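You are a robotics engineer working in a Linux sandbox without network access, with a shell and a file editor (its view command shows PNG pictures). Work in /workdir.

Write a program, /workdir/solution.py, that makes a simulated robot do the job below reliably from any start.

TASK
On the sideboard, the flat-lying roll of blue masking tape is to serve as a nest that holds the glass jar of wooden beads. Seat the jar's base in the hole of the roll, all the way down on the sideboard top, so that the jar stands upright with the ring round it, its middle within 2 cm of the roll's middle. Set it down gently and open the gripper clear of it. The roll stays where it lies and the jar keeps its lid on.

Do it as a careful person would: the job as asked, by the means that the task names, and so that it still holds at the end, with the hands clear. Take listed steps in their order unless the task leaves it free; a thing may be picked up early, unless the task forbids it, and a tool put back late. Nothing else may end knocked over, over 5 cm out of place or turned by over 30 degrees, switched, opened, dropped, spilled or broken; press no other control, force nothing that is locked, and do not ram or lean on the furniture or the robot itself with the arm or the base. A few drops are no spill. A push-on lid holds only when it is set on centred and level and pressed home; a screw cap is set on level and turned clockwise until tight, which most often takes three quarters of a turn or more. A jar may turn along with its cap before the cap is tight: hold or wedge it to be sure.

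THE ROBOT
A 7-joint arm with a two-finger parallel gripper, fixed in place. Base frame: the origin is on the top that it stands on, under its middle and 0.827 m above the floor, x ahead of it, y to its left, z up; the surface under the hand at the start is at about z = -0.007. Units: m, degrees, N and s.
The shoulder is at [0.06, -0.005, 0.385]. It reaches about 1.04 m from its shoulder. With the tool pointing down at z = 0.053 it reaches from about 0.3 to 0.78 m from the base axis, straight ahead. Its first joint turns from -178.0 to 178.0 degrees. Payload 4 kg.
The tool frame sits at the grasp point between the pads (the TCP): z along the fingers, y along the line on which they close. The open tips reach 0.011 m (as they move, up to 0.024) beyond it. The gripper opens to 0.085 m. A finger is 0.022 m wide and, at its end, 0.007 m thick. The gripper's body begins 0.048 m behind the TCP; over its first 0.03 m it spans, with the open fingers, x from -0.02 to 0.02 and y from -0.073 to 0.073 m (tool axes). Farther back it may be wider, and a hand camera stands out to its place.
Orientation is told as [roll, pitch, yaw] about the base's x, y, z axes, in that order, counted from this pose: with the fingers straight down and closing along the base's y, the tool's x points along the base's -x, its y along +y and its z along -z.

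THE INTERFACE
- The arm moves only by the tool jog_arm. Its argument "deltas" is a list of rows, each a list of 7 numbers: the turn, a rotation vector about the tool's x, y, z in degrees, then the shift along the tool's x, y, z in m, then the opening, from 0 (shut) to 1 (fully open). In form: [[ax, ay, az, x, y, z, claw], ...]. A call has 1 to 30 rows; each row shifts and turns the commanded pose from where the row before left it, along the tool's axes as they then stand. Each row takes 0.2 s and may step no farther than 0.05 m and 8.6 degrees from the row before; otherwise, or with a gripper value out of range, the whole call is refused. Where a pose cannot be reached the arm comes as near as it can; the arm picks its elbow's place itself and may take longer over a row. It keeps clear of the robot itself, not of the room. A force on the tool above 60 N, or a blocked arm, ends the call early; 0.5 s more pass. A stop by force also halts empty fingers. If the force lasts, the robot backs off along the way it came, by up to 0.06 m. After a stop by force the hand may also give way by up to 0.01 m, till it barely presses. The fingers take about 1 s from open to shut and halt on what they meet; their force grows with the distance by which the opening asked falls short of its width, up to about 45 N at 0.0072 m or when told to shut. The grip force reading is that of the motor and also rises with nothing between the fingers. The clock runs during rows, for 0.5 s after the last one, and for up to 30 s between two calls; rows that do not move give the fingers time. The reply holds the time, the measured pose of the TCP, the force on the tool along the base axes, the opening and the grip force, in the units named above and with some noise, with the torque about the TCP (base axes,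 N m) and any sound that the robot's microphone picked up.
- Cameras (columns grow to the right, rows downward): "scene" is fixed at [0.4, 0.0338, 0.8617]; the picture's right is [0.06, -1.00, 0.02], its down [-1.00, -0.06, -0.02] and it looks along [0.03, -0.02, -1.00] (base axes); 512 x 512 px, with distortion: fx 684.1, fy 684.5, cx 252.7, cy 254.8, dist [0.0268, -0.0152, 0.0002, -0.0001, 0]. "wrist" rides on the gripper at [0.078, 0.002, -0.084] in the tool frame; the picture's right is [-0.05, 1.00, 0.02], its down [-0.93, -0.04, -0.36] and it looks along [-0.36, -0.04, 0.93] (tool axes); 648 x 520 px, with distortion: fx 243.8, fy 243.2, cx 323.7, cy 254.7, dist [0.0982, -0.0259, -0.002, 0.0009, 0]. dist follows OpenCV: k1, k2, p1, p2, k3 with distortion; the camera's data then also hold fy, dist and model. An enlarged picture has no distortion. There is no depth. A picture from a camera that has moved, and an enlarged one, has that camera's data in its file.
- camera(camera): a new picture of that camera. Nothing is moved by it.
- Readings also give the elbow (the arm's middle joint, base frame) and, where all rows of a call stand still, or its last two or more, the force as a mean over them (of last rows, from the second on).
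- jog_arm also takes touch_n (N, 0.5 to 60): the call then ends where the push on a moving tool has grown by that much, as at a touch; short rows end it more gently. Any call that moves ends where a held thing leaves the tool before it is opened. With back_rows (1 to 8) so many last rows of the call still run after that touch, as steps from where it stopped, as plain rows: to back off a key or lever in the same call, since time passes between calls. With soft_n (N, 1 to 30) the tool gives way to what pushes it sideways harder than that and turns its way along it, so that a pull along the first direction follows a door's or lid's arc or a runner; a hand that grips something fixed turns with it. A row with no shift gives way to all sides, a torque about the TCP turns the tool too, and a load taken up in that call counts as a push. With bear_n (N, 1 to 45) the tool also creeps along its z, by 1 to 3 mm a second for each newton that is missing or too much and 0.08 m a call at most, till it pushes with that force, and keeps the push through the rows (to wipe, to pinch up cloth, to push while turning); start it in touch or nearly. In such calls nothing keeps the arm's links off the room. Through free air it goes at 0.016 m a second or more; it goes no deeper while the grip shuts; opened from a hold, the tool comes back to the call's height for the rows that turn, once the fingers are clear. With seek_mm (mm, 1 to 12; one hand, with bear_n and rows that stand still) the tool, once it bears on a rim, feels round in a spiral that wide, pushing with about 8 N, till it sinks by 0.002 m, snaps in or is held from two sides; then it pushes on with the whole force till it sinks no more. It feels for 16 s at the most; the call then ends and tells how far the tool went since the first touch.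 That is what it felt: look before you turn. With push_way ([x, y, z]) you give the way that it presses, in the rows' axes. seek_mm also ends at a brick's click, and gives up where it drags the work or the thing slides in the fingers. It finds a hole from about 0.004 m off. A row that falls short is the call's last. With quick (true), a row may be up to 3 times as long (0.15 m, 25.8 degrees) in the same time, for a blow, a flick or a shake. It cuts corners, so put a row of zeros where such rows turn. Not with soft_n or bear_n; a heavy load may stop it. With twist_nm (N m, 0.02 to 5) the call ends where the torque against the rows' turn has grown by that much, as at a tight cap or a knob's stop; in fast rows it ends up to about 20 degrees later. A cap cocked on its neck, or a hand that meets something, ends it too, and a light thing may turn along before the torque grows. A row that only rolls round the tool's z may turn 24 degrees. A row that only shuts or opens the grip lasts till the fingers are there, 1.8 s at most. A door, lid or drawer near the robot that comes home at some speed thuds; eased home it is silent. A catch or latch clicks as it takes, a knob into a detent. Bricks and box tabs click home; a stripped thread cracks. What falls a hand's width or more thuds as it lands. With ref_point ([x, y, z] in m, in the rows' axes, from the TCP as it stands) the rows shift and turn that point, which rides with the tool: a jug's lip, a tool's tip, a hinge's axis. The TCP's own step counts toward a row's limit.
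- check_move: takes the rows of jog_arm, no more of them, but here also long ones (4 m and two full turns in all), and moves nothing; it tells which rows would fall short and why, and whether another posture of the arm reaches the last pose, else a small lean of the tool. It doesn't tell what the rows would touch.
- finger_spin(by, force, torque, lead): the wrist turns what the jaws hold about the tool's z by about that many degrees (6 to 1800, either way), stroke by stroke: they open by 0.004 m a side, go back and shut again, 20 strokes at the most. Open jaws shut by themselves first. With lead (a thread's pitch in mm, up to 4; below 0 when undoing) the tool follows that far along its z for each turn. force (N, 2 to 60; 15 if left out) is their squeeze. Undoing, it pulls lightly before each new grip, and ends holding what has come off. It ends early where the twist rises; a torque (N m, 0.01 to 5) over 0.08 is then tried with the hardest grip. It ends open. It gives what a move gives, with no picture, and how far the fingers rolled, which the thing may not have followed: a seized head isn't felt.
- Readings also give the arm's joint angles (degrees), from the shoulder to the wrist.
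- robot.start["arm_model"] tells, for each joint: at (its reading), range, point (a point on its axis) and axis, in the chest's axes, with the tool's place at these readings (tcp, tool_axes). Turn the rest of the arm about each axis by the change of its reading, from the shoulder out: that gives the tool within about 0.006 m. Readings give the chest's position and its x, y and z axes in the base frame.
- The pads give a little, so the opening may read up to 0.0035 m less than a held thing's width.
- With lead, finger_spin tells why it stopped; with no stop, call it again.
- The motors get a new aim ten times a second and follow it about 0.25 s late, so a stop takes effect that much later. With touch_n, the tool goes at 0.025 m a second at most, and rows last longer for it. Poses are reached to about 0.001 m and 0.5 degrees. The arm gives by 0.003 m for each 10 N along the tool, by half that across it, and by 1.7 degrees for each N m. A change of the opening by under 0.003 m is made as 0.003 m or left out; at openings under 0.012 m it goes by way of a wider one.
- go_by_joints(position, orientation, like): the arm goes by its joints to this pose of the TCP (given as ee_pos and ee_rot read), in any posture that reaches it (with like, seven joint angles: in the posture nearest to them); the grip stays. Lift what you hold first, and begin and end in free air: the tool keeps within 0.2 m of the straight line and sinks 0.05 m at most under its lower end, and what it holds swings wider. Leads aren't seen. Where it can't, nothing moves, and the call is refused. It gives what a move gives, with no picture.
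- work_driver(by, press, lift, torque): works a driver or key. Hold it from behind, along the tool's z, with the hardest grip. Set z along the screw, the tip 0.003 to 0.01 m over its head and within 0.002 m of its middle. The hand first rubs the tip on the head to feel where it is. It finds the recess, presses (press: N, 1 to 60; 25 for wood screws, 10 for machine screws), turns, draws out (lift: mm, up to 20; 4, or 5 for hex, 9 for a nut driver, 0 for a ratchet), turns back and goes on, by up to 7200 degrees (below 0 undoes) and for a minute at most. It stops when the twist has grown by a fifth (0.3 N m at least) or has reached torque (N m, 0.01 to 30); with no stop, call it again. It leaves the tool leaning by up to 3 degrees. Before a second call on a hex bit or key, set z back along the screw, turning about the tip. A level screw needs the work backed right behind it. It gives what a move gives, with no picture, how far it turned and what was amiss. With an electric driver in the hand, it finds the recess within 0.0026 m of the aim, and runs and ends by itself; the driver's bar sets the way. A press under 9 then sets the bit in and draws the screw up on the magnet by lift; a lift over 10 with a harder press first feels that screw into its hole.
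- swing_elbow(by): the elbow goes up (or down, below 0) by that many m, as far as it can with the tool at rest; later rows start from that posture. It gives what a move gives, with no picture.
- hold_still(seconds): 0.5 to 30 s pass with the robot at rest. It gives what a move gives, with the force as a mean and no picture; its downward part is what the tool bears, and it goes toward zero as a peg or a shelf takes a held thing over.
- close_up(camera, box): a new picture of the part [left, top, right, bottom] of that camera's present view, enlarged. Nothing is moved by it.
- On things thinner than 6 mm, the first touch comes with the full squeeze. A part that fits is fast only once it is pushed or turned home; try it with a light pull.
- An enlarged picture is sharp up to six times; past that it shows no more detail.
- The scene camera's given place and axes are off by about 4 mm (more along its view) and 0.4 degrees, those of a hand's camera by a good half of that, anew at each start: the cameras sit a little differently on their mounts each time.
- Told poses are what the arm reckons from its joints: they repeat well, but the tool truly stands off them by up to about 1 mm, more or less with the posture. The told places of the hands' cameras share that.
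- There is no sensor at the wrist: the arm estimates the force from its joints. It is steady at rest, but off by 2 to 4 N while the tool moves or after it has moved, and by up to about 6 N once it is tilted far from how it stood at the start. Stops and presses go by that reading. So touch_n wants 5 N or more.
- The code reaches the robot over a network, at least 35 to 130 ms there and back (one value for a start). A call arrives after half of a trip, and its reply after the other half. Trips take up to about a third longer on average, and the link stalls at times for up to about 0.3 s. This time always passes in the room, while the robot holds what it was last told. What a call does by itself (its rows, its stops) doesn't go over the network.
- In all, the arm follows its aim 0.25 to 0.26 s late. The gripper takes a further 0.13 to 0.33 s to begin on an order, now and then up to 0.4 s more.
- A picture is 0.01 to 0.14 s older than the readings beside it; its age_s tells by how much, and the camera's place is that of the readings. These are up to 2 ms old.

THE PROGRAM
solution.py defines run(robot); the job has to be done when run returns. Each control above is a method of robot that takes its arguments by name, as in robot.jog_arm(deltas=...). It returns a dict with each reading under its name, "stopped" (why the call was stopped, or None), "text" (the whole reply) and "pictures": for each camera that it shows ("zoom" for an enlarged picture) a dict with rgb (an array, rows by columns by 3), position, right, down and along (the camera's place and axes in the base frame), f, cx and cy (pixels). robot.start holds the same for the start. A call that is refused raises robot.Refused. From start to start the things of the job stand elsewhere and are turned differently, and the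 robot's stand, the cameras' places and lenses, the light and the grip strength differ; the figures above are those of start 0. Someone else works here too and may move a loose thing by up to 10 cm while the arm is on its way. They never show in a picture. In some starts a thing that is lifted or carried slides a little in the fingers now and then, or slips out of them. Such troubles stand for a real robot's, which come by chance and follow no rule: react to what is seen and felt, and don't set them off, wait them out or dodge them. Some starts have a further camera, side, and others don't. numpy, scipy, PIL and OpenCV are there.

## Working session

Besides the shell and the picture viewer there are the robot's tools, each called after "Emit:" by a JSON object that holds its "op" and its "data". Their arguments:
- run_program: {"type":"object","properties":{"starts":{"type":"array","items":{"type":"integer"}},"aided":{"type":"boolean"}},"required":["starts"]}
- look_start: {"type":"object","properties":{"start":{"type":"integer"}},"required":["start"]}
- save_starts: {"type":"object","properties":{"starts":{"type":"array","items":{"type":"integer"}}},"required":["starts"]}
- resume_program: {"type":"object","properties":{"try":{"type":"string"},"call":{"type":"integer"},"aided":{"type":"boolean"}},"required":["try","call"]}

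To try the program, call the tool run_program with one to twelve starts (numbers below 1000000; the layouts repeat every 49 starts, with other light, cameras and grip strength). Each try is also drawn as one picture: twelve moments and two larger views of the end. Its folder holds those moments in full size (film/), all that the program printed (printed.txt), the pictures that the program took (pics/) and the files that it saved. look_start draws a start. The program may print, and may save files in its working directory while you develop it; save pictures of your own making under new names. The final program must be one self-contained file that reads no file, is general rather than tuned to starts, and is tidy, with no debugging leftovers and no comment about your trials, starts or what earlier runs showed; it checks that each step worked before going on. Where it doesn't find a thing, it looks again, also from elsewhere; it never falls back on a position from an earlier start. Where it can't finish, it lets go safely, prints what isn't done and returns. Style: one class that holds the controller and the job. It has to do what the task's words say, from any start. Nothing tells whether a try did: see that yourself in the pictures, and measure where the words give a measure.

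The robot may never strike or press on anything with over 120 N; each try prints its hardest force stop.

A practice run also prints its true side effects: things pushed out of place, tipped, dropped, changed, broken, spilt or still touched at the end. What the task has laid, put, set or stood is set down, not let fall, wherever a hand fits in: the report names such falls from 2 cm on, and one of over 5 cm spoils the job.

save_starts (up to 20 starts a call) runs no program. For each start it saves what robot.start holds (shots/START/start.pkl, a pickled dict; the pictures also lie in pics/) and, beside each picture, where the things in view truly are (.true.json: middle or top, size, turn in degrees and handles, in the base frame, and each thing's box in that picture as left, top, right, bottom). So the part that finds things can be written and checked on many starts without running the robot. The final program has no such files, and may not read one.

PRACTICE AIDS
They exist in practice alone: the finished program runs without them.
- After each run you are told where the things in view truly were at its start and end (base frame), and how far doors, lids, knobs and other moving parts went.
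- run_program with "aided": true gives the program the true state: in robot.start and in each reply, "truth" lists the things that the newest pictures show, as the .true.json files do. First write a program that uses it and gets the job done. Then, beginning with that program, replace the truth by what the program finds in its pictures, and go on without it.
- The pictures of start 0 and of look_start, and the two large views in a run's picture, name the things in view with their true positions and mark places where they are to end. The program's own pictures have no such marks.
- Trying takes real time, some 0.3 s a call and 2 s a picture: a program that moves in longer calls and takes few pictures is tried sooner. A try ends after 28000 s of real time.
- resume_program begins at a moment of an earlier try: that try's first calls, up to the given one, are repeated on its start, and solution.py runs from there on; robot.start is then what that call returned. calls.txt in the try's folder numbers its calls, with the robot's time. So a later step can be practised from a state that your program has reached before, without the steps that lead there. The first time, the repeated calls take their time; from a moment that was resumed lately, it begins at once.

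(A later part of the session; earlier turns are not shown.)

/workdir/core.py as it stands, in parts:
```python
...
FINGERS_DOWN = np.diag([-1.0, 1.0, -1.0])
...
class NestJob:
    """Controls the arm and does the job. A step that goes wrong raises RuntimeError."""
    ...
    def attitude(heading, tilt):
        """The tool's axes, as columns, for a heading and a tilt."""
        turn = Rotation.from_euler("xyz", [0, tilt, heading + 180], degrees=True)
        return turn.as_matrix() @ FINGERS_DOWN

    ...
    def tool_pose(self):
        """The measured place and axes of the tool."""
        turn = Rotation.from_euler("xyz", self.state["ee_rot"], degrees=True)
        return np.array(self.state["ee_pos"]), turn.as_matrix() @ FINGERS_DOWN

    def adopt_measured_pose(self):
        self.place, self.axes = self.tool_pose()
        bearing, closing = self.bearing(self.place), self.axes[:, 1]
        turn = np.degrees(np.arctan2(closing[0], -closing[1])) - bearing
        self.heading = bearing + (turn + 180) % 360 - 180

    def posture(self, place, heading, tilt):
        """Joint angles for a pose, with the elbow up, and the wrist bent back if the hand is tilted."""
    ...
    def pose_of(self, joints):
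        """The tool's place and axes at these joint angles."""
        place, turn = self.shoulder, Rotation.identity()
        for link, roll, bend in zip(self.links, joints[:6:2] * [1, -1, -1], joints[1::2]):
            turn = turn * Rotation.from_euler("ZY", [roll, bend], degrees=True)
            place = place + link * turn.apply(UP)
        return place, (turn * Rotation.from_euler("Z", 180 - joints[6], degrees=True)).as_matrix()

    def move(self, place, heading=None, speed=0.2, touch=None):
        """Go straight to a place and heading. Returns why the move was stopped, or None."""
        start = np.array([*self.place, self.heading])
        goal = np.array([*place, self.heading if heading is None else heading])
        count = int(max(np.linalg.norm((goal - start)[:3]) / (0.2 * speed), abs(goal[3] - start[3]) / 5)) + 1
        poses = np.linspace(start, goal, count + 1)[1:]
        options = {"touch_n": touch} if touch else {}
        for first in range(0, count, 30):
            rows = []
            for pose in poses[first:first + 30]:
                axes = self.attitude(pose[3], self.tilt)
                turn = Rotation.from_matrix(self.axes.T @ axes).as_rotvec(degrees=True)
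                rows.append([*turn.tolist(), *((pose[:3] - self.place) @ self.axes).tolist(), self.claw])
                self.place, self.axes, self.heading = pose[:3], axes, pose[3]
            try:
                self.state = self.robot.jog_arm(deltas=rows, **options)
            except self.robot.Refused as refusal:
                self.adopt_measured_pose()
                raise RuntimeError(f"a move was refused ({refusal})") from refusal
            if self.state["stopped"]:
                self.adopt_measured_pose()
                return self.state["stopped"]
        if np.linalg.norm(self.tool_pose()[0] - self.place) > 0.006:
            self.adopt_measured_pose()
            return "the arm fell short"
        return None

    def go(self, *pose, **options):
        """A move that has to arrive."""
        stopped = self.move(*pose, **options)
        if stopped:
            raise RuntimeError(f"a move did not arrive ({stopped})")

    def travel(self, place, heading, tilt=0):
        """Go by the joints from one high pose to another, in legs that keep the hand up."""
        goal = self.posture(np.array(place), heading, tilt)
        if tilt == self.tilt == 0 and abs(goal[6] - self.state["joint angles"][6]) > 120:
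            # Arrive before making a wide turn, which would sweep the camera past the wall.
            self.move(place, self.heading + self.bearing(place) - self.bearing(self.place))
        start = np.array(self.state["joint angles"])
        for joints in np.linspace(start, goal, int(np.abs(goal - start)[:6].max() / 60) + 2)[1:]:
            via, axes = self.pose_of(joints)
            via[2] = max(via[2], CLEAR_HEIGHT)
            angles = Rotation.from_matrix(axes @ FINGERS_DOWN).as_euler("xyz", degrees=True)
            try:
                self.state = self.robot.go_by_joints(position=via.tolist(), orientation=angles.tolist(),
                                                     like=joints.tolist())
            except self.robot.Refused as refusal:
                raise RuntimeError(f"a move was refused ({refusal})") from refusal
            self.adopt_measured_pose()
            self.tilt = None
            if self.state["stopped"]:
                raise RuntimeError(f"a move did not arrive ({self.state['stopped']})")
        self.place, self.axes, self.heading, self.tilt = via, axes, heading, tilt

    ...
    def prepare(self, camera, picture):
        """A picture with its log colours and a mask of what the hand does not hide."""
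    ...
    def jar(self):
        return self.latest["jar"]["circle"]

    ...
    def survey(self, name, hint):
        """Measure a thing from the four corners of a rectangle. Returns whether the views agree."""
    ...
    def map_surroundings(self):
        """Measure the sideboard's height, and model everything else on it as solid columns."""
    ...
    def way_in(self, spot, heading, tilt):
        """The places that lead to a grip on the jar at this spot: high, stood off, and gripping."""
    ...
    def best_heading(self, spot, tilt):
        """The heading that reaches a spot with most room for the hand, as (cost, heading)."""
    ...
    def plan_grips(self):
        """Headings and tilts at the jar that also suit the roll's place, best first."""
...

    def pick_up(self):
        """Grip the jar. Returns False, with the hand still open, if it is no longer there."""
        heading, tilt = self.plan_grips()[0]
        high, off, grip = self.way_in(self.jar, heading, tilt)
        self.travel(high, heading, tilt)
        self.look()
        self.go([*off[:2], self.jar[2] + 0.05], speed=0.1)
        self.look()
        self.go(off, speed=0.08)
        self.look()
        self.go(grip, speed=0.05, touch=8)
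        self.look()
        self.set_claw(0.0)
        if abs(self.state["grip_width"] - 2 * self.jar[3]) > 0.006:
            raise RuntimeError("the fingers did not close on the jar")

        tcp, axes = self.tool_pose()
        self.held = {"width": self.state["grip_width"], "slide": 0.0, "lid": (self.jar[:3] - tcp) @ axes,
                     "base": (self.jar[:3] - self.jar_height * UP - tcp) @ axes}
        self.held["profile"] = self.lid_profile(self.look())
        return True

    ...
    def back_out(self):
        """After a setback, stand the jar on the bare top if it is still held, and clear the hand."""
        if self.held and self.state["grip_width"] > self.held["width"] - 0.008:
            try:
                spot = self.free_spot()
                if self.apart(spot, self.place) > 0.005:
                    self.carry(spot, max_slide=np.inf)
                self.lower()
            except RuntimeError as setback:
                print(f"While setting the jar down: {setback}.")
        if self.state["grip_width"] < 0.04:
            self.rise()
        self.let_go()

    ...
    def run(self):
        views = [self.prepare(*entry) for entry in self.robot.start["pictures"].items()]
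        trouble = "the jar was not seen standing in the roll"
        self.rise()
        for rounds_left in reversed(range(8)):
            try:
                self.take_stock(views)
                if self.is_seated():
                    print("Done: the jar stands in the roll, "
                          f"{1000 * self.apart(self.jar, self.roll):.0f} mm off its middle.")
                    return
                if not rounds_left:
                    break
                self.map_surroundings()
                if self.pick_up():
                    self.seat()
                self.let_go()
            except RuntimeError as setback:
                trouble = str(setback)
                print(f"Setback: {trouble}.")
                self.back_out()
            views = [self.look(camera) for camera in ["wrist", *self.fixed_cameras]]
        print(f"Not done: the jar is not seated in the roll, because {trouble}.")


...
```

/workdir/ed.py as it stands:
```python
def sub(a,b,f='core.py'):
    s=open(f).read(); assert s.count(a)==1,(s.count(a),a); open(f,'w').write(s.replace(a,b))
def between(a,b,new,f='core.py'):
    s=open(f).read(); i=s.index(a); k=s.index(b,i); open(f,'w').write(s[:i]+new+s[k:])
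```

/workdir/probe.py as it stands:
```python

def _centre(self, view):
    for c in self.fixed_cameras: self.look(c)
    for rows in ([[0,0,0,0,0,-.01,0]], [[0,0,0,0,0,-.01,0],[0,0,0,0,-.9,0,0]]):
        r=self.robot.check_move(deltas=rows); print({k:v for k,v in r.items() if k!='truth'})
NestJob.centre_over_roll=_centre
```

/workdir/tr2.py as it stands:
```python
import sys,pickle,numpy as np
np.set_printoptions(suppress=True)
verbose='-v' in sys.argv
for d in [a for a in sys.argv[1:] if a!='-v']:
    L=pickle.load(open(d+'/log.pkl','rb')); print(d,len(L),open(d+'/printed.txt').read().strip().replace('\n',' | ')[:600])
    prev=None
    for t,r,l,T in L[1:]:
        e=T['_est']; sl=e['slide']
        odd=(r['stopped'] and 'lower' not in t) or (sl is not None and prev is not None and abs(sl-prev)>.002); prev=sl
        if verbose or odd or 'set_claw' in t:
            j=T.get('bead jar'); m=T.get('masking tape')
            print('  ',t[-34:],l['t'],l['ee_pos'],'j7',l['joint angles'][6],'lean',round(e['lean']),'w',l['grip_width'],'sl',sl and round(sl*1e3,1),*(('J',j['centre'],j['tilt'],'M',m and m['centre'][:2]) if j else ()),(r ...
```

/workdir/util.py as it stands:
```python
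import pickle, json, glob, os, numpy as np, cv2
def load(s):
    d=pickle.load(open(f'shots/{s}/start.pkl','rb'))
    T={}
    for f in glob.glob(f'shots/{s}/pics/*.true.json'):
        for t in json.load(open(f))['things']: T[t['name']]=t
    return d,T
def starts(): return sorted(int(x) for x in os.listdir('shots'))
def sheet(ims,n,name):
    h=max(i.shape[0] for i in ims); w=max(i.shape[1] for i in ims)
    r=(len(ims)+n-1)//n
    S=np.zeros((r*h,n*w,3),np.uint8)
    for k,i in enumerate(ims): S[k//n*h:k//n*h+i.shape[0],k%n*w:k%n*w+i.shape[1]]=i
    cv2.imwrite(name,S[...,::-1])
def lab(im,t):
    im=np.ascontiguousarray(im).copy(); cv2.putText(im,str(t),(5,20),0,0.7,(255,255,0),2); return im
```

View /workdir/pics/a.png

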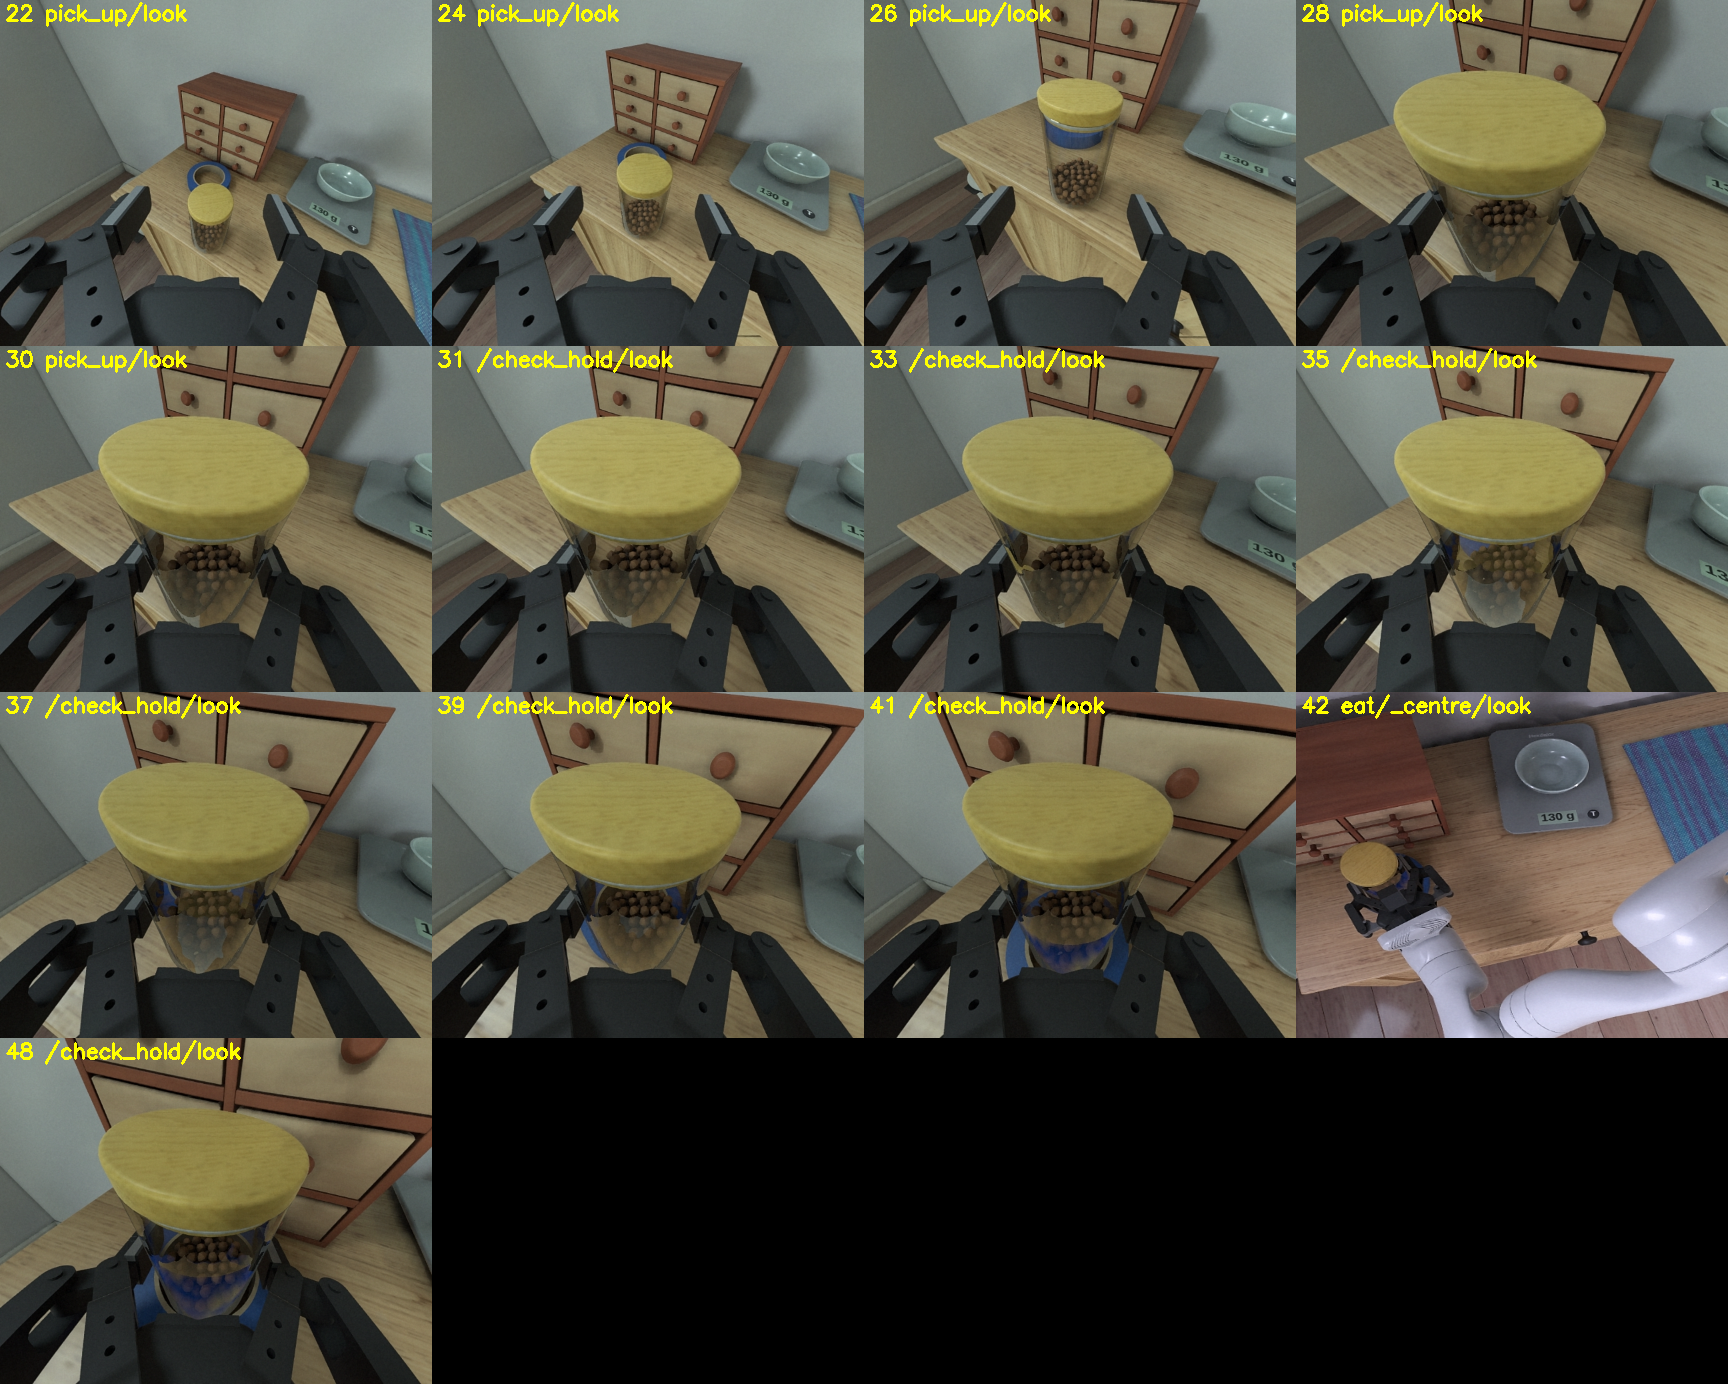

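```bash
cd /workdir && cat > e5.py <<'E'
from ed import *
between('    def move(self, place','    def go(self','''    def rows_through(self, poses):
        """The rows that lead from the commanded pose through poses of the form (x, y, z, heading)."""
        place, axes, rows = self.place, self.axes, []
        for pose in poses:
            ahead = self.attitude(pose[3], self.tilt)
            turn = Rotation.from_matrix(axes.T @ ahead).as_rotvec(degrees=True)
            rows.append([*turn.tolist(), *((pose[:3] - place) @ axes).tolist(), self.claw])
            place, axes = np.array(pose[:3]), ahead
        return rows

    def in_reach(self, poses):
        return "would fall short" not in self.robot.check_move(deltas=self.rows_through(poses))["text"]

    def move(self, place, heading=None, speed=0.2, touch=None):
        """Go straight to a place and heading. Returns why the move was stopped, or None."""
        start = np.array([*self.place, self.heading])
        goal = np.array([*place, self.heading if heading is None else heading])
        count = int(max(np.linalg.norm((goal - start)[:3]) / (0.2 * speed), abs(goal[3] - start[3]) / 5)) + 1
        options = {"touch_n": touch} if touch else {}
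        for poses in np.split(np.linspace(start, goal, count + 1)[1:], range(30, count, 30)):
            self.state = self.robot.jog_arm(deltas=self.rows_through(poses), **options)
            self.place, self.heading = poses[-1, :3], poses[-1, 3]
            self.axes = self.attitude(self.heading, self.tilt)
            if self.state["stopped"] or np.linalg.norm(self.tool_pose()[0] - self.place) > 0.006:
                self.adopt_measured_pose()
                return self.state["stopped"] or "the arm fell short"
        return None

''')
sub('''            try:
                self.state = self.robot.go_by_joints(position=via.tolist(), orientation=angles.tolist(),
                                                     like=joints.tolist())
            except self.robot.Refused as refusal:
                raise RuntimeError(f"a move was refused ({refusal})") from refusal
''','''            self.state = self.robot.go_by_joints(position=via.tolist(), orientation=angles.tolist(),
                                                 like=joints.tolist())
''')
sub('''            except RuntimeError as setback:
                trouble =''','''            except (RuntimeError, self.robot.Refused) as setback:
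                trouble =''')
sub('''    def pick_up(self):
        """Grip the jar. Returns False, with the hand still open, if it is no longer there."""
        heading, tilt = self.plan_grips()[0]
        high, off, grip = self.way_in(self.jar, heading, tilt)
        self.travel(high, heading, tilt)
''','''    def line_up(self):
        """Bring the hand high before the jar, in the best attitude that the arm can see through."""
        for heading, tilt in self.plan_grips():
            way = self.way_in(self.jar, heading, tilt)
            last = self.best_heading(self.roll, tilt)[1]
            way_out = self.way_in(self.roll, last, tilt)[:0:-1]
            try:
                self.travel(way[0], heading, tilt)
            except self.robot.Refused:
                continue
            if self.in_reach([[*place, heading] for place in way] + [[*place, last] for place in way_out]):
                return
        raise RuntimeError("the jar or the roll is out of reach")

    def pick_up(self):
        """Grip the jar. Returns False, with the hand still open, if it is no longer there."""
        self.line_up()
        high, off, grip = self.way_in(self.jar, self.heading, self.tilt)
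''')
E
grep -q "def line_up" core.py || python e5.py; printf '\nNestJob.centre_over_roll=lambda s,v:None\n' > probe.py; cat core.py probe.py shim.py | sed 's/reversed(range(8))/reversed(range(3))/' > solution.py; python -c "import solution"
```

```text
(no output)
```

Emit:
{"op": "run_program", "data": {"starts": [4,32,31,16,8], "aided": true}}

```text
start 4: the program ran to its end; ended at 186 s after 128 calls; force stops 0; side effects: none; picture: runs/010_start4/film.png
truly, at the start (base frame, m): bead jar middle [0.361, 0.092, 0.058], turned -100.0 degrees; sideboard top top [0.164, -0.098, -0.004], turned 179.0 degrees; small bowl middle [0.433, -0.189, 0.04], turned -122.0 degrees; kitchen scale middle [0.434, -0.187, 0.006], turned 148.0 degrees; kitchen scale tare button middle [0.432, -0.078, 0.017], slid to -0.0 (shut 0.0, open 0.002); notions chest top right drawer middle [0.693, -0.205, 0.153], slid to 0.0 (shut 0.0, open 0.117); notions chest middle right drawer middle [0.693, -0.205, 0.089], slid to 0.0 (shut 0.0, open 0.117); lid middle [0.361, 0.092, 0.121], turned -100.0 degrees; woven sample cloth middle [0.153, -0.078, -0.003], its own corners [[0.286, 0.082, -0.003], [0.03, 0.087, -0.003], [0.022, -0.234, -0.003], [0.279, -0.238, -0.003]], 100% lying open; notions chest bottom right drawer middle [0.693, -0.205, 0.025], slid to 0.0 (shut 0.0, open 0.117); notions chest middle [0.758, -0.208, 0.097], turned -87.0 degrees; notions chest top left drawer middle [0.822, -0.198, 0.153], slid to 0.0 (shut 0.0, open 0.117)
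truly, at the end (base frame, m): bead jar middle [0.845, 0.024, 0.058], turned -96.0 degrees; sideboard top top [0.164, -0.098, -0.004], turned 179.0 degrees; lid middle [0.845, 0.024, 0.121], turned -96.0 degrees; notions chest top right drawer middle [0.693, -0.205, 0.153], slid to 0.0 (shut 0.0, open 0.117); notions chest top left drawer middle [0.822, -0.198, 0.153], slid to 0.0 (shut 0.0, open 0.117); notions chest middle right drawer middle [0.693, -0.205, 0.089], slid to 0.0 (shut 0.0, open 0.117); masking tape middle [0.844, 0.024, 0.01], turned -91.0 degrees; notions chest middle [0.758, -0.208, 0.097], turned -87.0 degrees; notions chest middle left drawer middle [0.822, -0.198, 0.089], slid to 0.0 (shut 0.0, open 0.117); notions chest bottom right drawer middle [0.693, -0.205, 0.025], slid to 0.0 (shut 0.0, open 0.117); notions chest bottom left drawer middle [0.822, -0.198, 0.025], slid to 0.0 (shut 0.0, open 0.117); kitchen scale tare button middle [0.432, -0.078, 0.017], slid to -0.0 (shut 0.0, open 0.002); small bowl middle [0.433, -0.189, 0.04], turned -122.0 degrees; kitchen scale middle [0.434, -0.187, 0.006], turned 148.0 degrees
truly, parts that move: kitchen scale tare button slides from 0 (shut) to 2 (open) mm: -0 at the start, -0 to -0 on the way, -0 at the end; notions chest top right drawer slides from 0 (shut) to 117 (open) mm: 0 at the start, 0 to 0 on the way, 0 at the end; notions chest middle right drawer slides from 0 (shut) to 117 (open) mm: 0 at the start, 0 to 0 on the way, 0 at the end; notions chest bottom right drawer slides from 0 (shut) to 117 (open) mm: 0 at the start, 0 to 0 on the way, 0 at the end; notions chest top left drawer slides from 0 (shut) to 117 (open) mm: 0 at the start, 0 to 0 on the way, 0 at the end; notions chest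 middle left drawer slides from 0 (shut) to 117 (open) mm: 0 at the start, 0 to 0 on the way, 0 at the end; notions chest bottom left drawer slides from 0 (shut) to 117 (open) mm: 0 at the start, 0 to 0 on the way, 0 at the end; top sideboard drawer slides from 0 (shut) to 328 (open) mm: 0 at the start, 0 to 0 on the way, 0 at the end
Setback: the jar has slid too far in the fingers.
Done: the jar stands in the roll, 1 mm off its middle.

start 32: the program ran to its end; ended at 66 s after 58 calls; force stops 0; side effects: none; picture: runs/010_start32/film.png
truly, at the start (base frame, m): bead jar middle [0.287, 0.444, 0.053], turned 19.0 degrees; lid middle [0.287, 0.444, 0.107], turned 19.0 degrees; masking tape middle [0.324, 0.553, 0.011], turned -39.0 degrees; notions chest top right drawer middle [0.435, 0.32, 0.135], slid to 0.0 (shut 0.0, open 0.101); notions chest top left drawer middle [0.505, 0.407, 0.135], slid to 0.0 (shut 0.0, open 0.101); notions chest middle right drawer middle [0.435, 0.32, 0.079], slid to 0.0 (shut 0.0, open 0.101); notions chest middle [0.475, 0.36, 0.086], turned -39.0 degrees; notions chest middle left drawer middle [0.505, 0.407, 0.079], slid to 0.0 (shut 0.0, open 0.101); notions chest bottom right drawer middle [0.435, 0.32, 0.024], slid to 0.0 (shut 0.0, open 0.101); kitchen scale tare button middle [0.232, 0.215, 0.017], slid to -0.0 (shut 0.0, open 0.002); notions chest bottom left drawer middle [0.505, 0.407, 0.024], slid to 0.0 (shut 0.0, open 0.101); small bowl middle [0.327, 0.204, 0.037], turned -39.0 degrees; kitchen scale middle [0.326, 0.205, 0.008], turned -129.0 degrees
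truly, at the end (base frame, m): bead jar middle [0.324, 0.554, 0.053], turned 21.0 degrees; lid middle [0.324, 0.554, 0.107], turned 21.0 degrees; masking tape middle [0.324, 0.553, 0.011], turned -39.0 degrees; notions chest top left drawer middle [0.505, 0.407, 0.135], slid to 0.0 (shut 0.0, open 0.101); notions chest top right drawer middle [0.435, 0.32, 0.135], slid to 0.0 (shut 0.0, open 0.101); notions chest middle left drawer middle [0.505, 0.407, 0.079], slid to 0.0 (shut 0.0, open 0.101); notions chest middle [0.475, 0.36, 0.086], turned -39.0 degrees; notions chest middle right drawer middle [0.435, 0.32, 0.079], slid to 0.0 (shut 0.0, open 0.101); notions chest bottom left drawer middle [0.505, 0.407, 0.024], slid to 0.0 (shut 0.0, open 0.101); notions chest bottom right drawer middle [0.435, 0.32, 0.024], slid to 0.0 (shut 0.0, open 0.101); small bowl middle [0.327, 0.204, 0.037], turned -39.0 degrees; kitchen scale tare button middle [0.232, 0.215, 0.017], slid to -0.0 (shut 0.0, open 0.002)
truly, parts that move: notions chest top right drawer slides from 0 (shut) to 101 (open) mm: 0 at the start, 0 to 0 on the way, 0 at the end; notions chest top left drawer slides from 0 (shut) to 101 (open) mm: 0 at the start, 0 to 0 on the way, 0 at the end; notions chest middle right drawer slides from 0 (shut) to 101 (open) mm: 0 at the start, 0 to 0 on the way, 0 at the end; notions chest middle left drawer slides from 0 (shut) to 101 (open) mm: 0 at the start, 0 to 0 on the way, 0 at the end; notions chest bottom right drawer slides from 0 (shut) to 101 (open) mm: 0 at the start, 0 to 0 on the way, 0 at the end; kitchen scale tare button slides from 0 (shut) to 2 (open) mm: -0 at the start, -0 to -0 on the way, -0 at the end; notions chest bottom left drawer slides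 from 0 (shut) to 101 (open) mm: 0 at the start, 0 to 0 on the way, 0 at the end; left sideboard door turns from 0 (shut) to 108 (open) degrees: 0 at the start, 0 to 0 on the way, 0 at the end
Done: the jar stands in the roll, 1 mm off its middle.

start 31: the program ran to its end; ended at 79 s after 64 calls; force stops 0; side effects: none; picture: runs/010_start31/film.png
truly, at the start (base frame, m): bead jar middle [0.097, 0.268, 0.059], turned 38.0 degrees; notions chest top right drawer middle [0.481, 0.342, 0.152], slid to 0.0 (shut 0.0, open 0.115); notions chest middle right drawer middle [0.481, 0.342, 0.089], slid to 0.0 (shut 0.0, open 0.115); notions chest middle [0.527, 0.385, 0.097], turned -41.0 degrees; notions chest top left drawer middle [0.564, 0.436, 0.152], slid to 0.0 (shut 0.0, open 0.115); notions chest bottom right drawer middle [0.481, 0.342, 0.027], slid to 0.0 (shut 0.0, open 0.115); small bowl middle [0.312, 0.223, 0.042], turned -50.0 degrees; notions chest middle left drawer middle [0.564, 0.436, 0.089], slid to 0.0 (shut 0.0, open 0.115); kitchen scale middle [0.311, 0.224, 0.009], turned -140.0 degrees; notions chest bottom left drawer middle [0.564, 0.436, 0.027], slid to 0.0 (shut 0.0, open 0.115); masking tape middle [0.37, 0.46, 0.012], turned -42.0 degrees; kitchen scale tare button middle [0.209, 0.256, 0.019], slid to -0.0 (shut 0.0, open 0.002); lid middle [0.097, 0.268, 0.121], turned 38.0 degrees
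truly, at the end (base frame, m): bead jar middle [0.097, 0.268, 0.059], turned 38.0 degrees; lid middle [0.097, 0.268, 0.121], turned 38.0 degrees; kitchen scale tare button middle [0.209, 0.256, 0.019], slid to -0.0 (shut 0.0, open 0.002); small bowl middle [0.312, 0.223, 0.042], turned -50.0 degrees; kitchen scale middle [0.311, 0.224, 0.009], turned -140.0 degrees; woven sample cloth middle [0.064, 0.053, 0.0], its own corners [[0.032, 0.253, 0.0], [-0.136, 0.067, 0.0], [0.096, -0.144, 0.0], [0.264, 0.042, 0.0]], 100% lying open; notions chest top right drawer middle [0.481, 0.342, 0.152], slid to 0.0 (shut 0.0, open 0.115); masking tape middle [0.37, 0.46, 0.012], turned -42.0 degrees
truly, parts that move: notions chest top right drawer slides from 0 (shut) to 115 (open) mm: 0 at the start, 0 to 0 on the way, 0 at the end; notions chest middle right drawer slides from 0 (shut) to 115 (open) mm: 0 at the start, 0 to 0 on the way, 0 at the end; notions chest top left drawer slides from 0 (shut) to 115 (open) mm: 0 at the start, 0 to 0 on the way, 0 at the end; notions chest bottom right drawer slides from 0 (shut) to 115 (open) mm: 0 at the start, 0 to 0 on the way, 0 at the end; notions chest middle left drawer slides from 0 (shut) to 115 (open) mm: 0 at the start, 0 to 0 on the way, 0 at the end; notions chest bottom left drawer slides from 0 (shut) to 115 (open) mm: 0 at the start, 0 to 0 on the way, 0 at the end; kitchen scale tare button slides from 0 (shut) to 2 (open) mm: -0 at the start, -0 to -0 on the way, -0 at the end
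Setback: the jar or the roll is out of reach.
Setback: the jar or the roll is out of reach.
Not done: the jar is not seated in the roll, because the jar or the roll is out of reach.

start 16: the program ran to its end; ended at 150 s after 106 calls; force stops 0; side effects: none; picture: runs/010_start16/film.png
truly, at the start (base frame, m): bead jar middle [0.3, -0.007, 0.051], turned 17.0 degrees; sideboard top top [0.104, -0.039, -0.008], turned 175.0 degrees; masking tape middle [0.582, 0.063, 0.005], turned -95.0 degrees; lid middle [0.3, -0.007, 0.113], turned 17.0 degrees
truly, at the end (base frame, m): bead jar middle [0.582, 0.064, 0.051], turned 23.0 degrees; sideboard top top [0.104, -0.039, -0.008], turned 175.0 degrees; lid middle [0.582, 0.064, 0.113], turned 23.0 degrees; notions chest top right drawer middle [0.604, -0.151, 0.144], slid to 0.0 (shut 0.0, open 0.114); masking tape middle [0.582, 0.063, 0.005], turned -95.0 degrees; notions chest top left drawer middle [0.729, -0.146, 0.144], slid to 0.0 (shut 0.0, open 0.114); notions chest middle right drawer middle [0.604, -0.151, 0.081], slid to 0.0 (shut 0.0, open 0.114); notions chest middle [0.667, -0.155, 0.089], turned -88.0 degrees; notions chest middle left drawer middle [0.729, -0.146, 0.081], slid to 0.0 (shut 0.0, open 0.114); notions chest bottom right drawer middle [0.604, -0.151, 0.019], slid to 0.0 (shut 0.0, open 0.114); notions chest bottom left drawer middle [0.729, -0.146, 0.019], slid to 0.0 (shut 0.0, open 0.114); kitchen scale tare button middle [0.313, -0.093, 0.011], slid to -0.0 (shut 0.0, open 0.002); small bowl middle [0.361, -0.19, 0.034], turned -95.0 degrees
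truly, parts that move: notions chest top right drawer slides from 0 (shut) to 114 (open) mm: 0 at the start, 0 to 0 on the way, 0 at the end; notions chest top left drawer slides from 0 (shut) to 114 (open) mm: 0 at the start, 0 to 0 on the way, 0 at the end; notions chest middle right drawer slides from 0 (shut) to 114 (open) mm: 0 at the start, 0 to 0 on the way, 0 at the end; notions chest middle left drawer slides from 0 (shut) to 114 (open) mm: 0 at the start, 0 to 0 on the way, 0 at the end; notions chest bottom right drawer slides from 0 (shut) to 114 (open) mm: 0 at the start, 0 to 0 on the way, 0 at the end; notions chest bottom left drawer slides from 0 (shut) to 114 (open) mm: 0 at the start, 0 to 0 on the way, 0 at the end; kitchen scale tare button slides from 0 (shut) to 2 (open) mm: -0 at the start, -0 to -0 on the way, -0 at the end
Setback: the jar has slid too far in the fingers.
Done: the jar stands in the roll, 1 mm off its middle.

start 8: the program ran to its end; ended at 152 s after 108 calls; force stops 0; side effects: none; picture: runs/010_start8/film.png
truly, at the start (base frame, m): bead jar middle [0.378, 0.41, 0.046], turned -151.0 degrees; sideboard top top [0.157, 0.058, -0.009], turned -139.0 degrees; lid middle [0.378, 0.41, 0.103], turned -151.0 degrees; kitchen scale tare button middle [0.309, 0.329, 0.009], slid to -0.0 (shut 0.0, open 0.002); small bowl middle [0.339, 0.234, 0.03], turned -104.0 degrees; kitchen scale middle [0.34, 0.236, 0.0], turned 166.0 degrees; notions chest top right drawer middle [0.568, 0.299, 0.131], slid to 0.0 (shut 0.0, open 0.105); masking tape middle [0.563, 0.485, 0.003], turned -49.0 degrees; notions chest middle right drawer middle [0.568, 0.299, 0.074], slid to 0.0 (shut 0.0, open 0.105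)
truly, at the end (base frame, m): bead jar middle [0.563, 0.486, 0.046], turned -134.0 degrees; sideboard top top [0.157, 0.058, -0.009], turned -139.0 degrees; lid middle [0.563, 0.486, 0.103], turned -134.0 degrees; notions chest top right drawer middle [0.568, 0.299, 0.131], slid to 0.0 (shut 0.0, open 0.105); notions chest top left drawer middle [0.654, 0.375, 0.131], slid to 0.0 (shut 0.0, open 0.105); notions chest middle [0.615, 0.333, 0.081], turned -49.0 degrees; notions chest middle right drawer middle [0.568, 0.299, 0.074], slid to 0.0 (shut 0.0, open 0.105); notions chest middle left drawer middle [0.654, 0.375, 0.074], slid to 0.0 (shut 0.0, open 0.105); masking tape middle [0.563, 0.485, 0.003], turned -49.0 degrees; notions chest bottom right drawer middle [0.568, 0.299, 0.017], slid to 0.0 (shut 0.0, open 0.105); notions chest bottom left drawer middle [0.654, 0.375, 0.017], slid to 0.0 (shut 0.0, open 0.105); kitchen scale tare button middle [0.309, 0.329, 0.009], slid to -0.0 (shut 0.0, open 0.002); small bowl middle [0.339, 0.234, 0.03], turned -104.0 degrees; kitchen scale middle [0.34, 0.236, 0.0], turned 166.0 degrees
truly, parts that move: kitchen scale tare button slides from 0 (shut) to 2 (open) mm: -0 at the start, -0 to -0 on the way, -0 at the end; notions chest top right drawer slides from 0 (shut) to 105 (open) mm: 0 at the start, 0 to 0 on the way, 0 at the end; notions chest middle right drawer slides from 0 (shut) to 105 (open) mm: 0 at the start, 0 to 0 on the way, 0 at the end; notions chest top left drawer slides from 0 (shut) to 105 (open) mm: 0 at the start, 0 to 0 on the way, 0 at the end; notions chest middle left drawer slides from 0 (shut) to 105 (open) mm: 0 at the start, 0 to 0 on the way, 0 at the end; notions chest bottom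 right drawer slides from 0 (shut) to 105 (open) mm: 0 at the start, 0 to 0 on the way, 0 at the end; notions chest bottom left drawer slides from 0 (shut) to 105 (open) mm: 0 at the start, 0 to 0 on the way, 0 at the end; left sideboard door turns from 0 (shut) to 108 (open) degrees: 0 at the start, 0 to 0 on the way, 0 at the end
Setback: the jar has slid too far in the fingers.
Done: the jar stands in the roll, 1 mm off its middle.
```

```bash
cd /workdir && cat > t9.py <<'E'
import sys,pickle,numpy as np
for d in sys.argv[1:]:
    L=pickle.load(open(d+'/log.pkl','rb')); print(d); z0=None; prev=0; show=0
    for i,(t,r,l,T) in enumerate(L):
        if t.endswith('pick_up/set_claw') or t.endswith('grip/set_claw'): z0=l['ee_pos'][2]-T['bead jar']['centre'][2]; prev=0; show=0; print('  grip',i,l['t'],l['grasp_force'],'tilt',T['_est']['lean'],np.round(l['joint angles']).astype(int))
        if 'check_hold' in t:
            e=T['_est']; j=T['bead jar']; n=L[i+1][3]['_est']['slide']; tr=l['ee_pos'][2]-j['centre'][2]-z0
            if abs(tr-prev)>.002 or (n is not None and abs(n-tr)>.002): show=2
            if show: print('  ',i,t[:-16][-24:],l['t'],'w',l['grip_width'],'g',l['grasp_force'],'slide',round(tr*1e3),'est',n and round(n*1e3,1),'J',j['centre'],j['tilt'],'off',np.round((np.array(j['centre'])-l['ee_pos'])[:2]*1e3,1)); show-=1
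            prev=tr
        if 'would fall' in r.get('text',''): print('  ',i,t,l['ee_pos'],l['joint angles'],r['text'][:500])
        if r.get('stopped') and 'lower' not in t: print('  ',i,t,l['ee_pos'],r['stopped'][:200])
E
python t9.py runs/010_start{4,16,8,31}; python tr2.py -v runs/010_start31 | cut -c1-100 | sed -n 14,28p
```

```text
runs/010_start4
  grip 33 64.5 71.3 tilt 72 [  74   80    6  112 -123  -60   -8]
   47 seat/carry/keep_aloft 76.5 w 0.0732 g 70.9 slide 1 est 27.8 J [0.791, 0.03, 0.095] 0 off [ 2. -3.]
   48 ack_out/carry/keep_aloft 76.5 w 0.0732 g 70.9 slide 1 est 22.8 J [0.791, 0.03, 0.095] 0 off [ 2. -3.]
   50 ack_out/carry/keep_aloft 78.8 w 0.0732 g 71.0 slide 0 est 27.0 J [0.791, 0.031, 0.118] 0 off [ 2.1 -2.7]
   52 ack_out/carry/keep_aloft 79.8 w 0.0732 g 71.8 slide 0 est 27.5 J [0.791, 0.031, 0.123] 0 off [ 2.2 -2.5]
   54 ack_out/carry/keep_aloft 80.9 w 0.0732 g 71.5 slide 1 est 0.0 J [0.763, 0.036, 0.123] 0 off [ 1.4 -2.2]
  grip 96 147.6 70.6 tilt 72 [  30   88    2   54 -104  -75   39]
runs/010_start16
  grip 29 48.9 92.1 tilt 72 [  68   82    6  117 -132  -54  -10]
   35 seat/carry/keep_aloft 53.3 w 0.0724 g 81.2 slide 40 est 18.8 J [0.417, 0.023, 0.051] 0 off [ 0.3 -1.9]
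   37 back_out/lower 54.5 w 0.0724 g 90.8 slide 40 est None J [0.417, 0.023, 0.051] 0 off [ 0.4 -2. ]
  grip 73 112.6 89.9 tilt 72 [  56   80    6  107 -119  -64   -3]
runs/010_start8
  grip 30 50.2 87.2 tilt 72 [  82   90    4   51 -130  -94   33]
   36 seat/carry/keep_aloft 54.6 w 0.0648 g 89.0 slide 37 est 40.2 J [0.468, 0.449, 0.046] 0 off [ 0.2 -1.1]
   38 back_out/lower 55.9 w 0.0648 g 89.4 slide 37 est None J [0.469, 0.449, 0.046] 0 off [ 1.  -0.4]
  grip 76 115.5 88.2 tilt 72 [  78   86    2   64 -108  -78   30]
runs/010_start31
   take_stock/locate/survey/travel 17.4 [0.1272, 0.2821, 0.2995] j7 32.1 lean 0 w 0.0851 sl None J [
   take_stock/locate/survey/look 17.4 [0.1272, 0.2821, 0.2995] j7 32.1 lean 0 w 0.0851 sl None J [0.
   take_stock/locate/survey/travel 22.8 [0.1267, 0.2821, 0.3] j7 120.8 lean 0 w 0.0851 sl None J [0.
   take_stock/locate/survey/look 22.8 [0.1267, 0.2821, 0.3] j7 120.8 lean 0 w 0.0851 sl None J [0.09
   take_stock/locate/survey/travel 24.4 [0.0685, 0.3118, 0.3002] j7 109.0 lean 0 w 0.0851 sl None J 
   take_stock/locate/survey/look 24.4 [0.0685, 0.3118, 0.3002] j7 109.0 lean 0 w 0.0851 sl None J [0
   back_out/let_go/set_claw 29.1 [0.0689, 0.3116, 0.3003] j7 109.2 lean 0 w 0.0851 sl None J [0.097,
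   look 29.1 [0.0689, 0.3116, 0.3003] j7 109.2 lean 0 w 0.0851 sl None J [0.097, 0.268, 0.059] 0 M [
   look 29.1 [0.0689, 0.3116, 0.3003] j7 109.2 lean 0 w 0.0851 sl None J [0.097, 0.268, 0.059] 0 M [
   look 29.1 [0.0689, 0.3116, 0.3003] j7 109.2 lean 0 w 0.0851 sl None J [0.097, 0.268, 0.059] 0 M [
   take_stock/locate/survey/travel 32.1 [0.3434, 0.4729, 0.3] j7 141.4 lean 0 w 0.0851 sl None J [0.
   take_stock/locate/survey/look 32.1 [0.3434, 0.4729, 0.3] j7 141.4 lean 0 w 0.0851 sl None J [0.09
   take_stock/locate/survey/travel 33.4 [0.4022, 0.4463, 0.2996] j7 147.8 lean 0 w 0.0851 sl None J 
   take_stock/locate/survey/look 33.4 [0.4022, 0.4463, 0.2996] j7 147.8 lean 0 w 0.0851 sl None J [0
   take_stock/locate/survey/travel 38.7 [0.4019, 0.4463, 0.2996] j7 59.1 lean 0 w 0.0851 sl None J [
```

```bash
cd /workdir && cat > rp.py <<'E'
from util import *
from core import *
import types,time,sys
np.set_printoptions(precision=2,suppress=True,linewidth=200)
def wview(j,L,i):
    j.state=L[i][2]; j.adopt_measured_pose(); j.tilt=L[i][3]['_est']['lean']; return j.prepare('wrist',L[i][1]['pictures']['wrist'])
def surveyed(d):
    """job after the two last surveys before the first pick"""
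    L=pickle.load(open(d+'/log.pkl','rb')); j=NestJob(types.SimpleNamespace(start=L[0][1]))
    end=next((i for i,e in enumerate(L) if 'pick_up' in e[0] or 'back_out' in e[0]))
    idx=[i for i in range(end) if L[i][0].endswith('survey/look')][-8:]; T=L[end][3]
    it=iter(idx); j.travel=lambda *a:None; j.look=lambda:wview(j,L,next(it))
    assert j.survey('roll',T['masking tape']['centre']) and j.survey('jar',T['bead jar']['centre'])
    return j,L,T
E
python - <<'E'
from rp import *
j,L,T=surveyed('runs/010_start31'); j.map_surroundings(); print(j.open_side,j.jar,j.plan_grips())
for t in (72,0,-16): print(t,j.best_heading(j.jar,t),j.best_heading(j.roll,t))
for h,t in j.plan_grips(): print([j.posture(p,h,t) for p in j.way_in(j.jar,h,t)])
E
grep -n -i "refus\|go_by" runs/010_start31/calls.txt | sed -n 8,11p | cut -c1-400
```

```text
1 [0.1  0.27 0.12 0.04] [(np.float64(92.16901378975119), -16)]
72 (inf, None) (np.float64(0.03333333333333333), np.float64(-18.94553424507143))
0 (inf, None) (np.float64(2.283789692454259), np.float64(96.05446575492857))
-16 (np.float64(0.40547147275708967), np.float64(92.16901378975119)) (np.float64(0.0), np.float64(126.05446575492857))
[array([ 85.03,  23.49,   0.  , 114.41,   2.32,  58.  ,   5.64]), array([ 85.03,  31.1 ,   0.  , 118.06,   2.7 ,  46.75,   5.02]), array([ 84.56,  41.75,   0.  , 124.43,   4.22,  29.75,   3.66])]
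17:17 24.4 s go_by_joints
23:23 32.1 s go_by_joints
25:25 33.4 s go_by_joints
27:27 38.7 s go_by_joints
```

```bash
cd /workdir && sed -n 15,19p runs/010_start31/calls.txt; cat > solution.py <<'E'
def run(robot):
    print(robot.start['joint angles'], robot.start['ee_pos'])
    for z in (.24,.27,.30):
        try:
            r=robot.go_by_joints(position=[0.096,0.291,z],orientation=[0,-16,-87.8],like=[85.03,23.49,0,114.41,2.32,58,5.64]); print(z,r['joint angles'],r['stopped']); break
        except robot.Refused as e: print(z,'refused',e)
E
```

```text
15 22.8 s go_by_joints
16 22.9 s camera
17 24.4 s go_by_joints
18 24.4 s camera
19 29.1 s jog_arm
```

Emit:
{"op": "resume_program", "data": {"try": "010_start31", "call": 16, "aided": true}}

```text
start 31: the program ran to its end; ended at 23 s after 3 calls; force stops 0; side effects: none; picture: runs/011_start31/film.png
truly, at the start (base frame, m): bead jar middle [0.097, 0.268, 0.059], turned 38.0 degrees; notions chest top right drawer middle [0.481, 0.342, 0.152], slid to 0.0 (shut 0.0, open 0.115); notions chest middle right drawer middle [0.481, 0.342, 0.089], slid to 0.0 (shut 0.0, open 0.115); notions chest middle [0.527, 0.385, 0.097], turned -41.0 degrees; notions chest top left drawer middle [0.564, 0.436, 0.152], slid to 0.0 (shut 0.0, open 0.115); notions chest bottom right drawer middle [0.481, 0.342, 0.027], slid to 0.0 (shut 0.0, open 0.115); small bowl middle [0.312, 0.223, 0.042], turned -50.0 degrees; notions chest middle left drawer middle [0.564, 0.436, 0.089], slid to 0.0 (shut 0.0, open 0.115); kitchen scale middle [0.311, 0.224, 0.009], turned -140.0 degrees; notions chest bottom left drawer middle [0.564, 0.436, 0.027], slid to 0.0 (shut 0.0, open 0.115); masking tape middle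 [0.37, 0.46, 0.012], turned -42.0 degrees; kitchen scale tare button middle [0.209, 0.256, 0.019], slid to -0.0 (shut 0.0, open 0.002); lid middle [0.097, 0.268, 0.121], turned 38.0 degrees
truly, at the end (base frame, m): bead jar middle [0.097, 0.268, 0.059], turned 38.0 degrees; lid middle [0.097, 0.268, 0.121], turned 38.0 degrees; kitchen scale tare button middle [0.209, 0.256, 0.019], slid to -0.0 (shut 0.0, open 0.002); small bowl middle [0.312, 0.223, 0.042], turned -50.0 degrees; kitchen scale middle [0.311, 0.224, 0.009], turned -140.0 degrees; woven sample cloth middle [0.064, 0.053, 0.0], its own corners [[0.032, 0.253, 0.0], [-0.136, 0.067, 0.0], [0.096, -0.144, 0.0], [0.264, 0.042, 0.0]], 100% lying open; notions chest top right drawer middle [0.481, 0.342, 0.152], slid to 0.0 (shut 0.0, open 0.115); notions chest middle right drawer middle [0.481, 0.342, 0.089], slid to 0.0 (shut 0.0, open 0.115); masking tape middle [0.37, 0.46, 0.012], turned -42.0 degrees
truly, parts that move: notions chest top right drawer slides from 0 (shut) to 115 (open) mm: 0 at the start, 0 to 0 on the way, 0 at the end; notions chest middle right drawer slides from 0 (shut) to 115 (open) mm: 0 at the start, 0 to 0 on the way, 0 at the end; notions chest top left drawer slides from 0 (shut) to 115 (open) mm: 0 at the start, 0 to 0 on the way, 0 at the end; notions chest bottom right drawer slides from 0 (shut) to 115 (open) mm: 0 at the start, 0 to 0 on the way, 0 at the end; notions chest middle left drawer slides from 0 (shut) to 115 (open) mm: 0 at the start, 0 to 0 on the way, 0 at the end; notions chest bottom left drawer slides from 0 (shut) to 115 (open) mm: 0 at the start, 0 to 0 on the way, 0 at the end; kitchen scale tare button slides from 0 (shut) to 2 (open) mm: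 -0 at the start, -0 to -0 on the way, -0 at the end
[73.9, 6.0, -2.9, 122.1, 0.5, 52.1, 120.8] [0.1266, 0.2823, 0.3003]
0.24 refused it found no way there; nothing moved
0.27 refused it found no way there; nothing moved
0.3 refused it found no way there; nothing moved
```

```bash
cd /workdir && cat > probe2.py <<'E'

def run(robot):
    import pickle, types
    j=NestJob.__new__(NestJob); j.shoulder=np.array([.06,0,.3848]); j.links=np.array([.4208,.3144,.3095])
    def to(q):
        q=np.array(q,float); via,axes=j.pose_of(q); a=Rotation.from_matrix(axes @ FINGERS_DOWN).as_euler("xyz", degrees=True)
        try:
            r=robot.go_by_joints(position=via.tolist(),orientation=a.tolist(),like=q.tolist()); print(q,'->',r['joint angles'],r['elbow'],r['stopped'])
        except robot.Refused as e: print(q,'refused',e)
    for q in ([60,23,0,114,2,58,5],[70,23,0,114,2,58,5],[77,23,0,114,2,58,5],[81,23,0,114,2,58,5],[85,23,0,114,2,58,5],[70,40,0,80,2,58,5],[85,40,0,80,2,58,5],[92,40,0,80,2,58,5],[70,55,0,50,2,58,5],[92,55,0,50,2,58,5],[98,55,0,50,2,58,5],[70,10,0,120,2,58,5],[85,10,0,120,2,58,5]): to(q)
E
cat core.py probe2.py > solution.py; python t9.py runs/010_start32
```

```text
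runs/010_start32
  grip 28 39.9 68.4 tilt 0 [61 50 -2 96  3 34 67]
```

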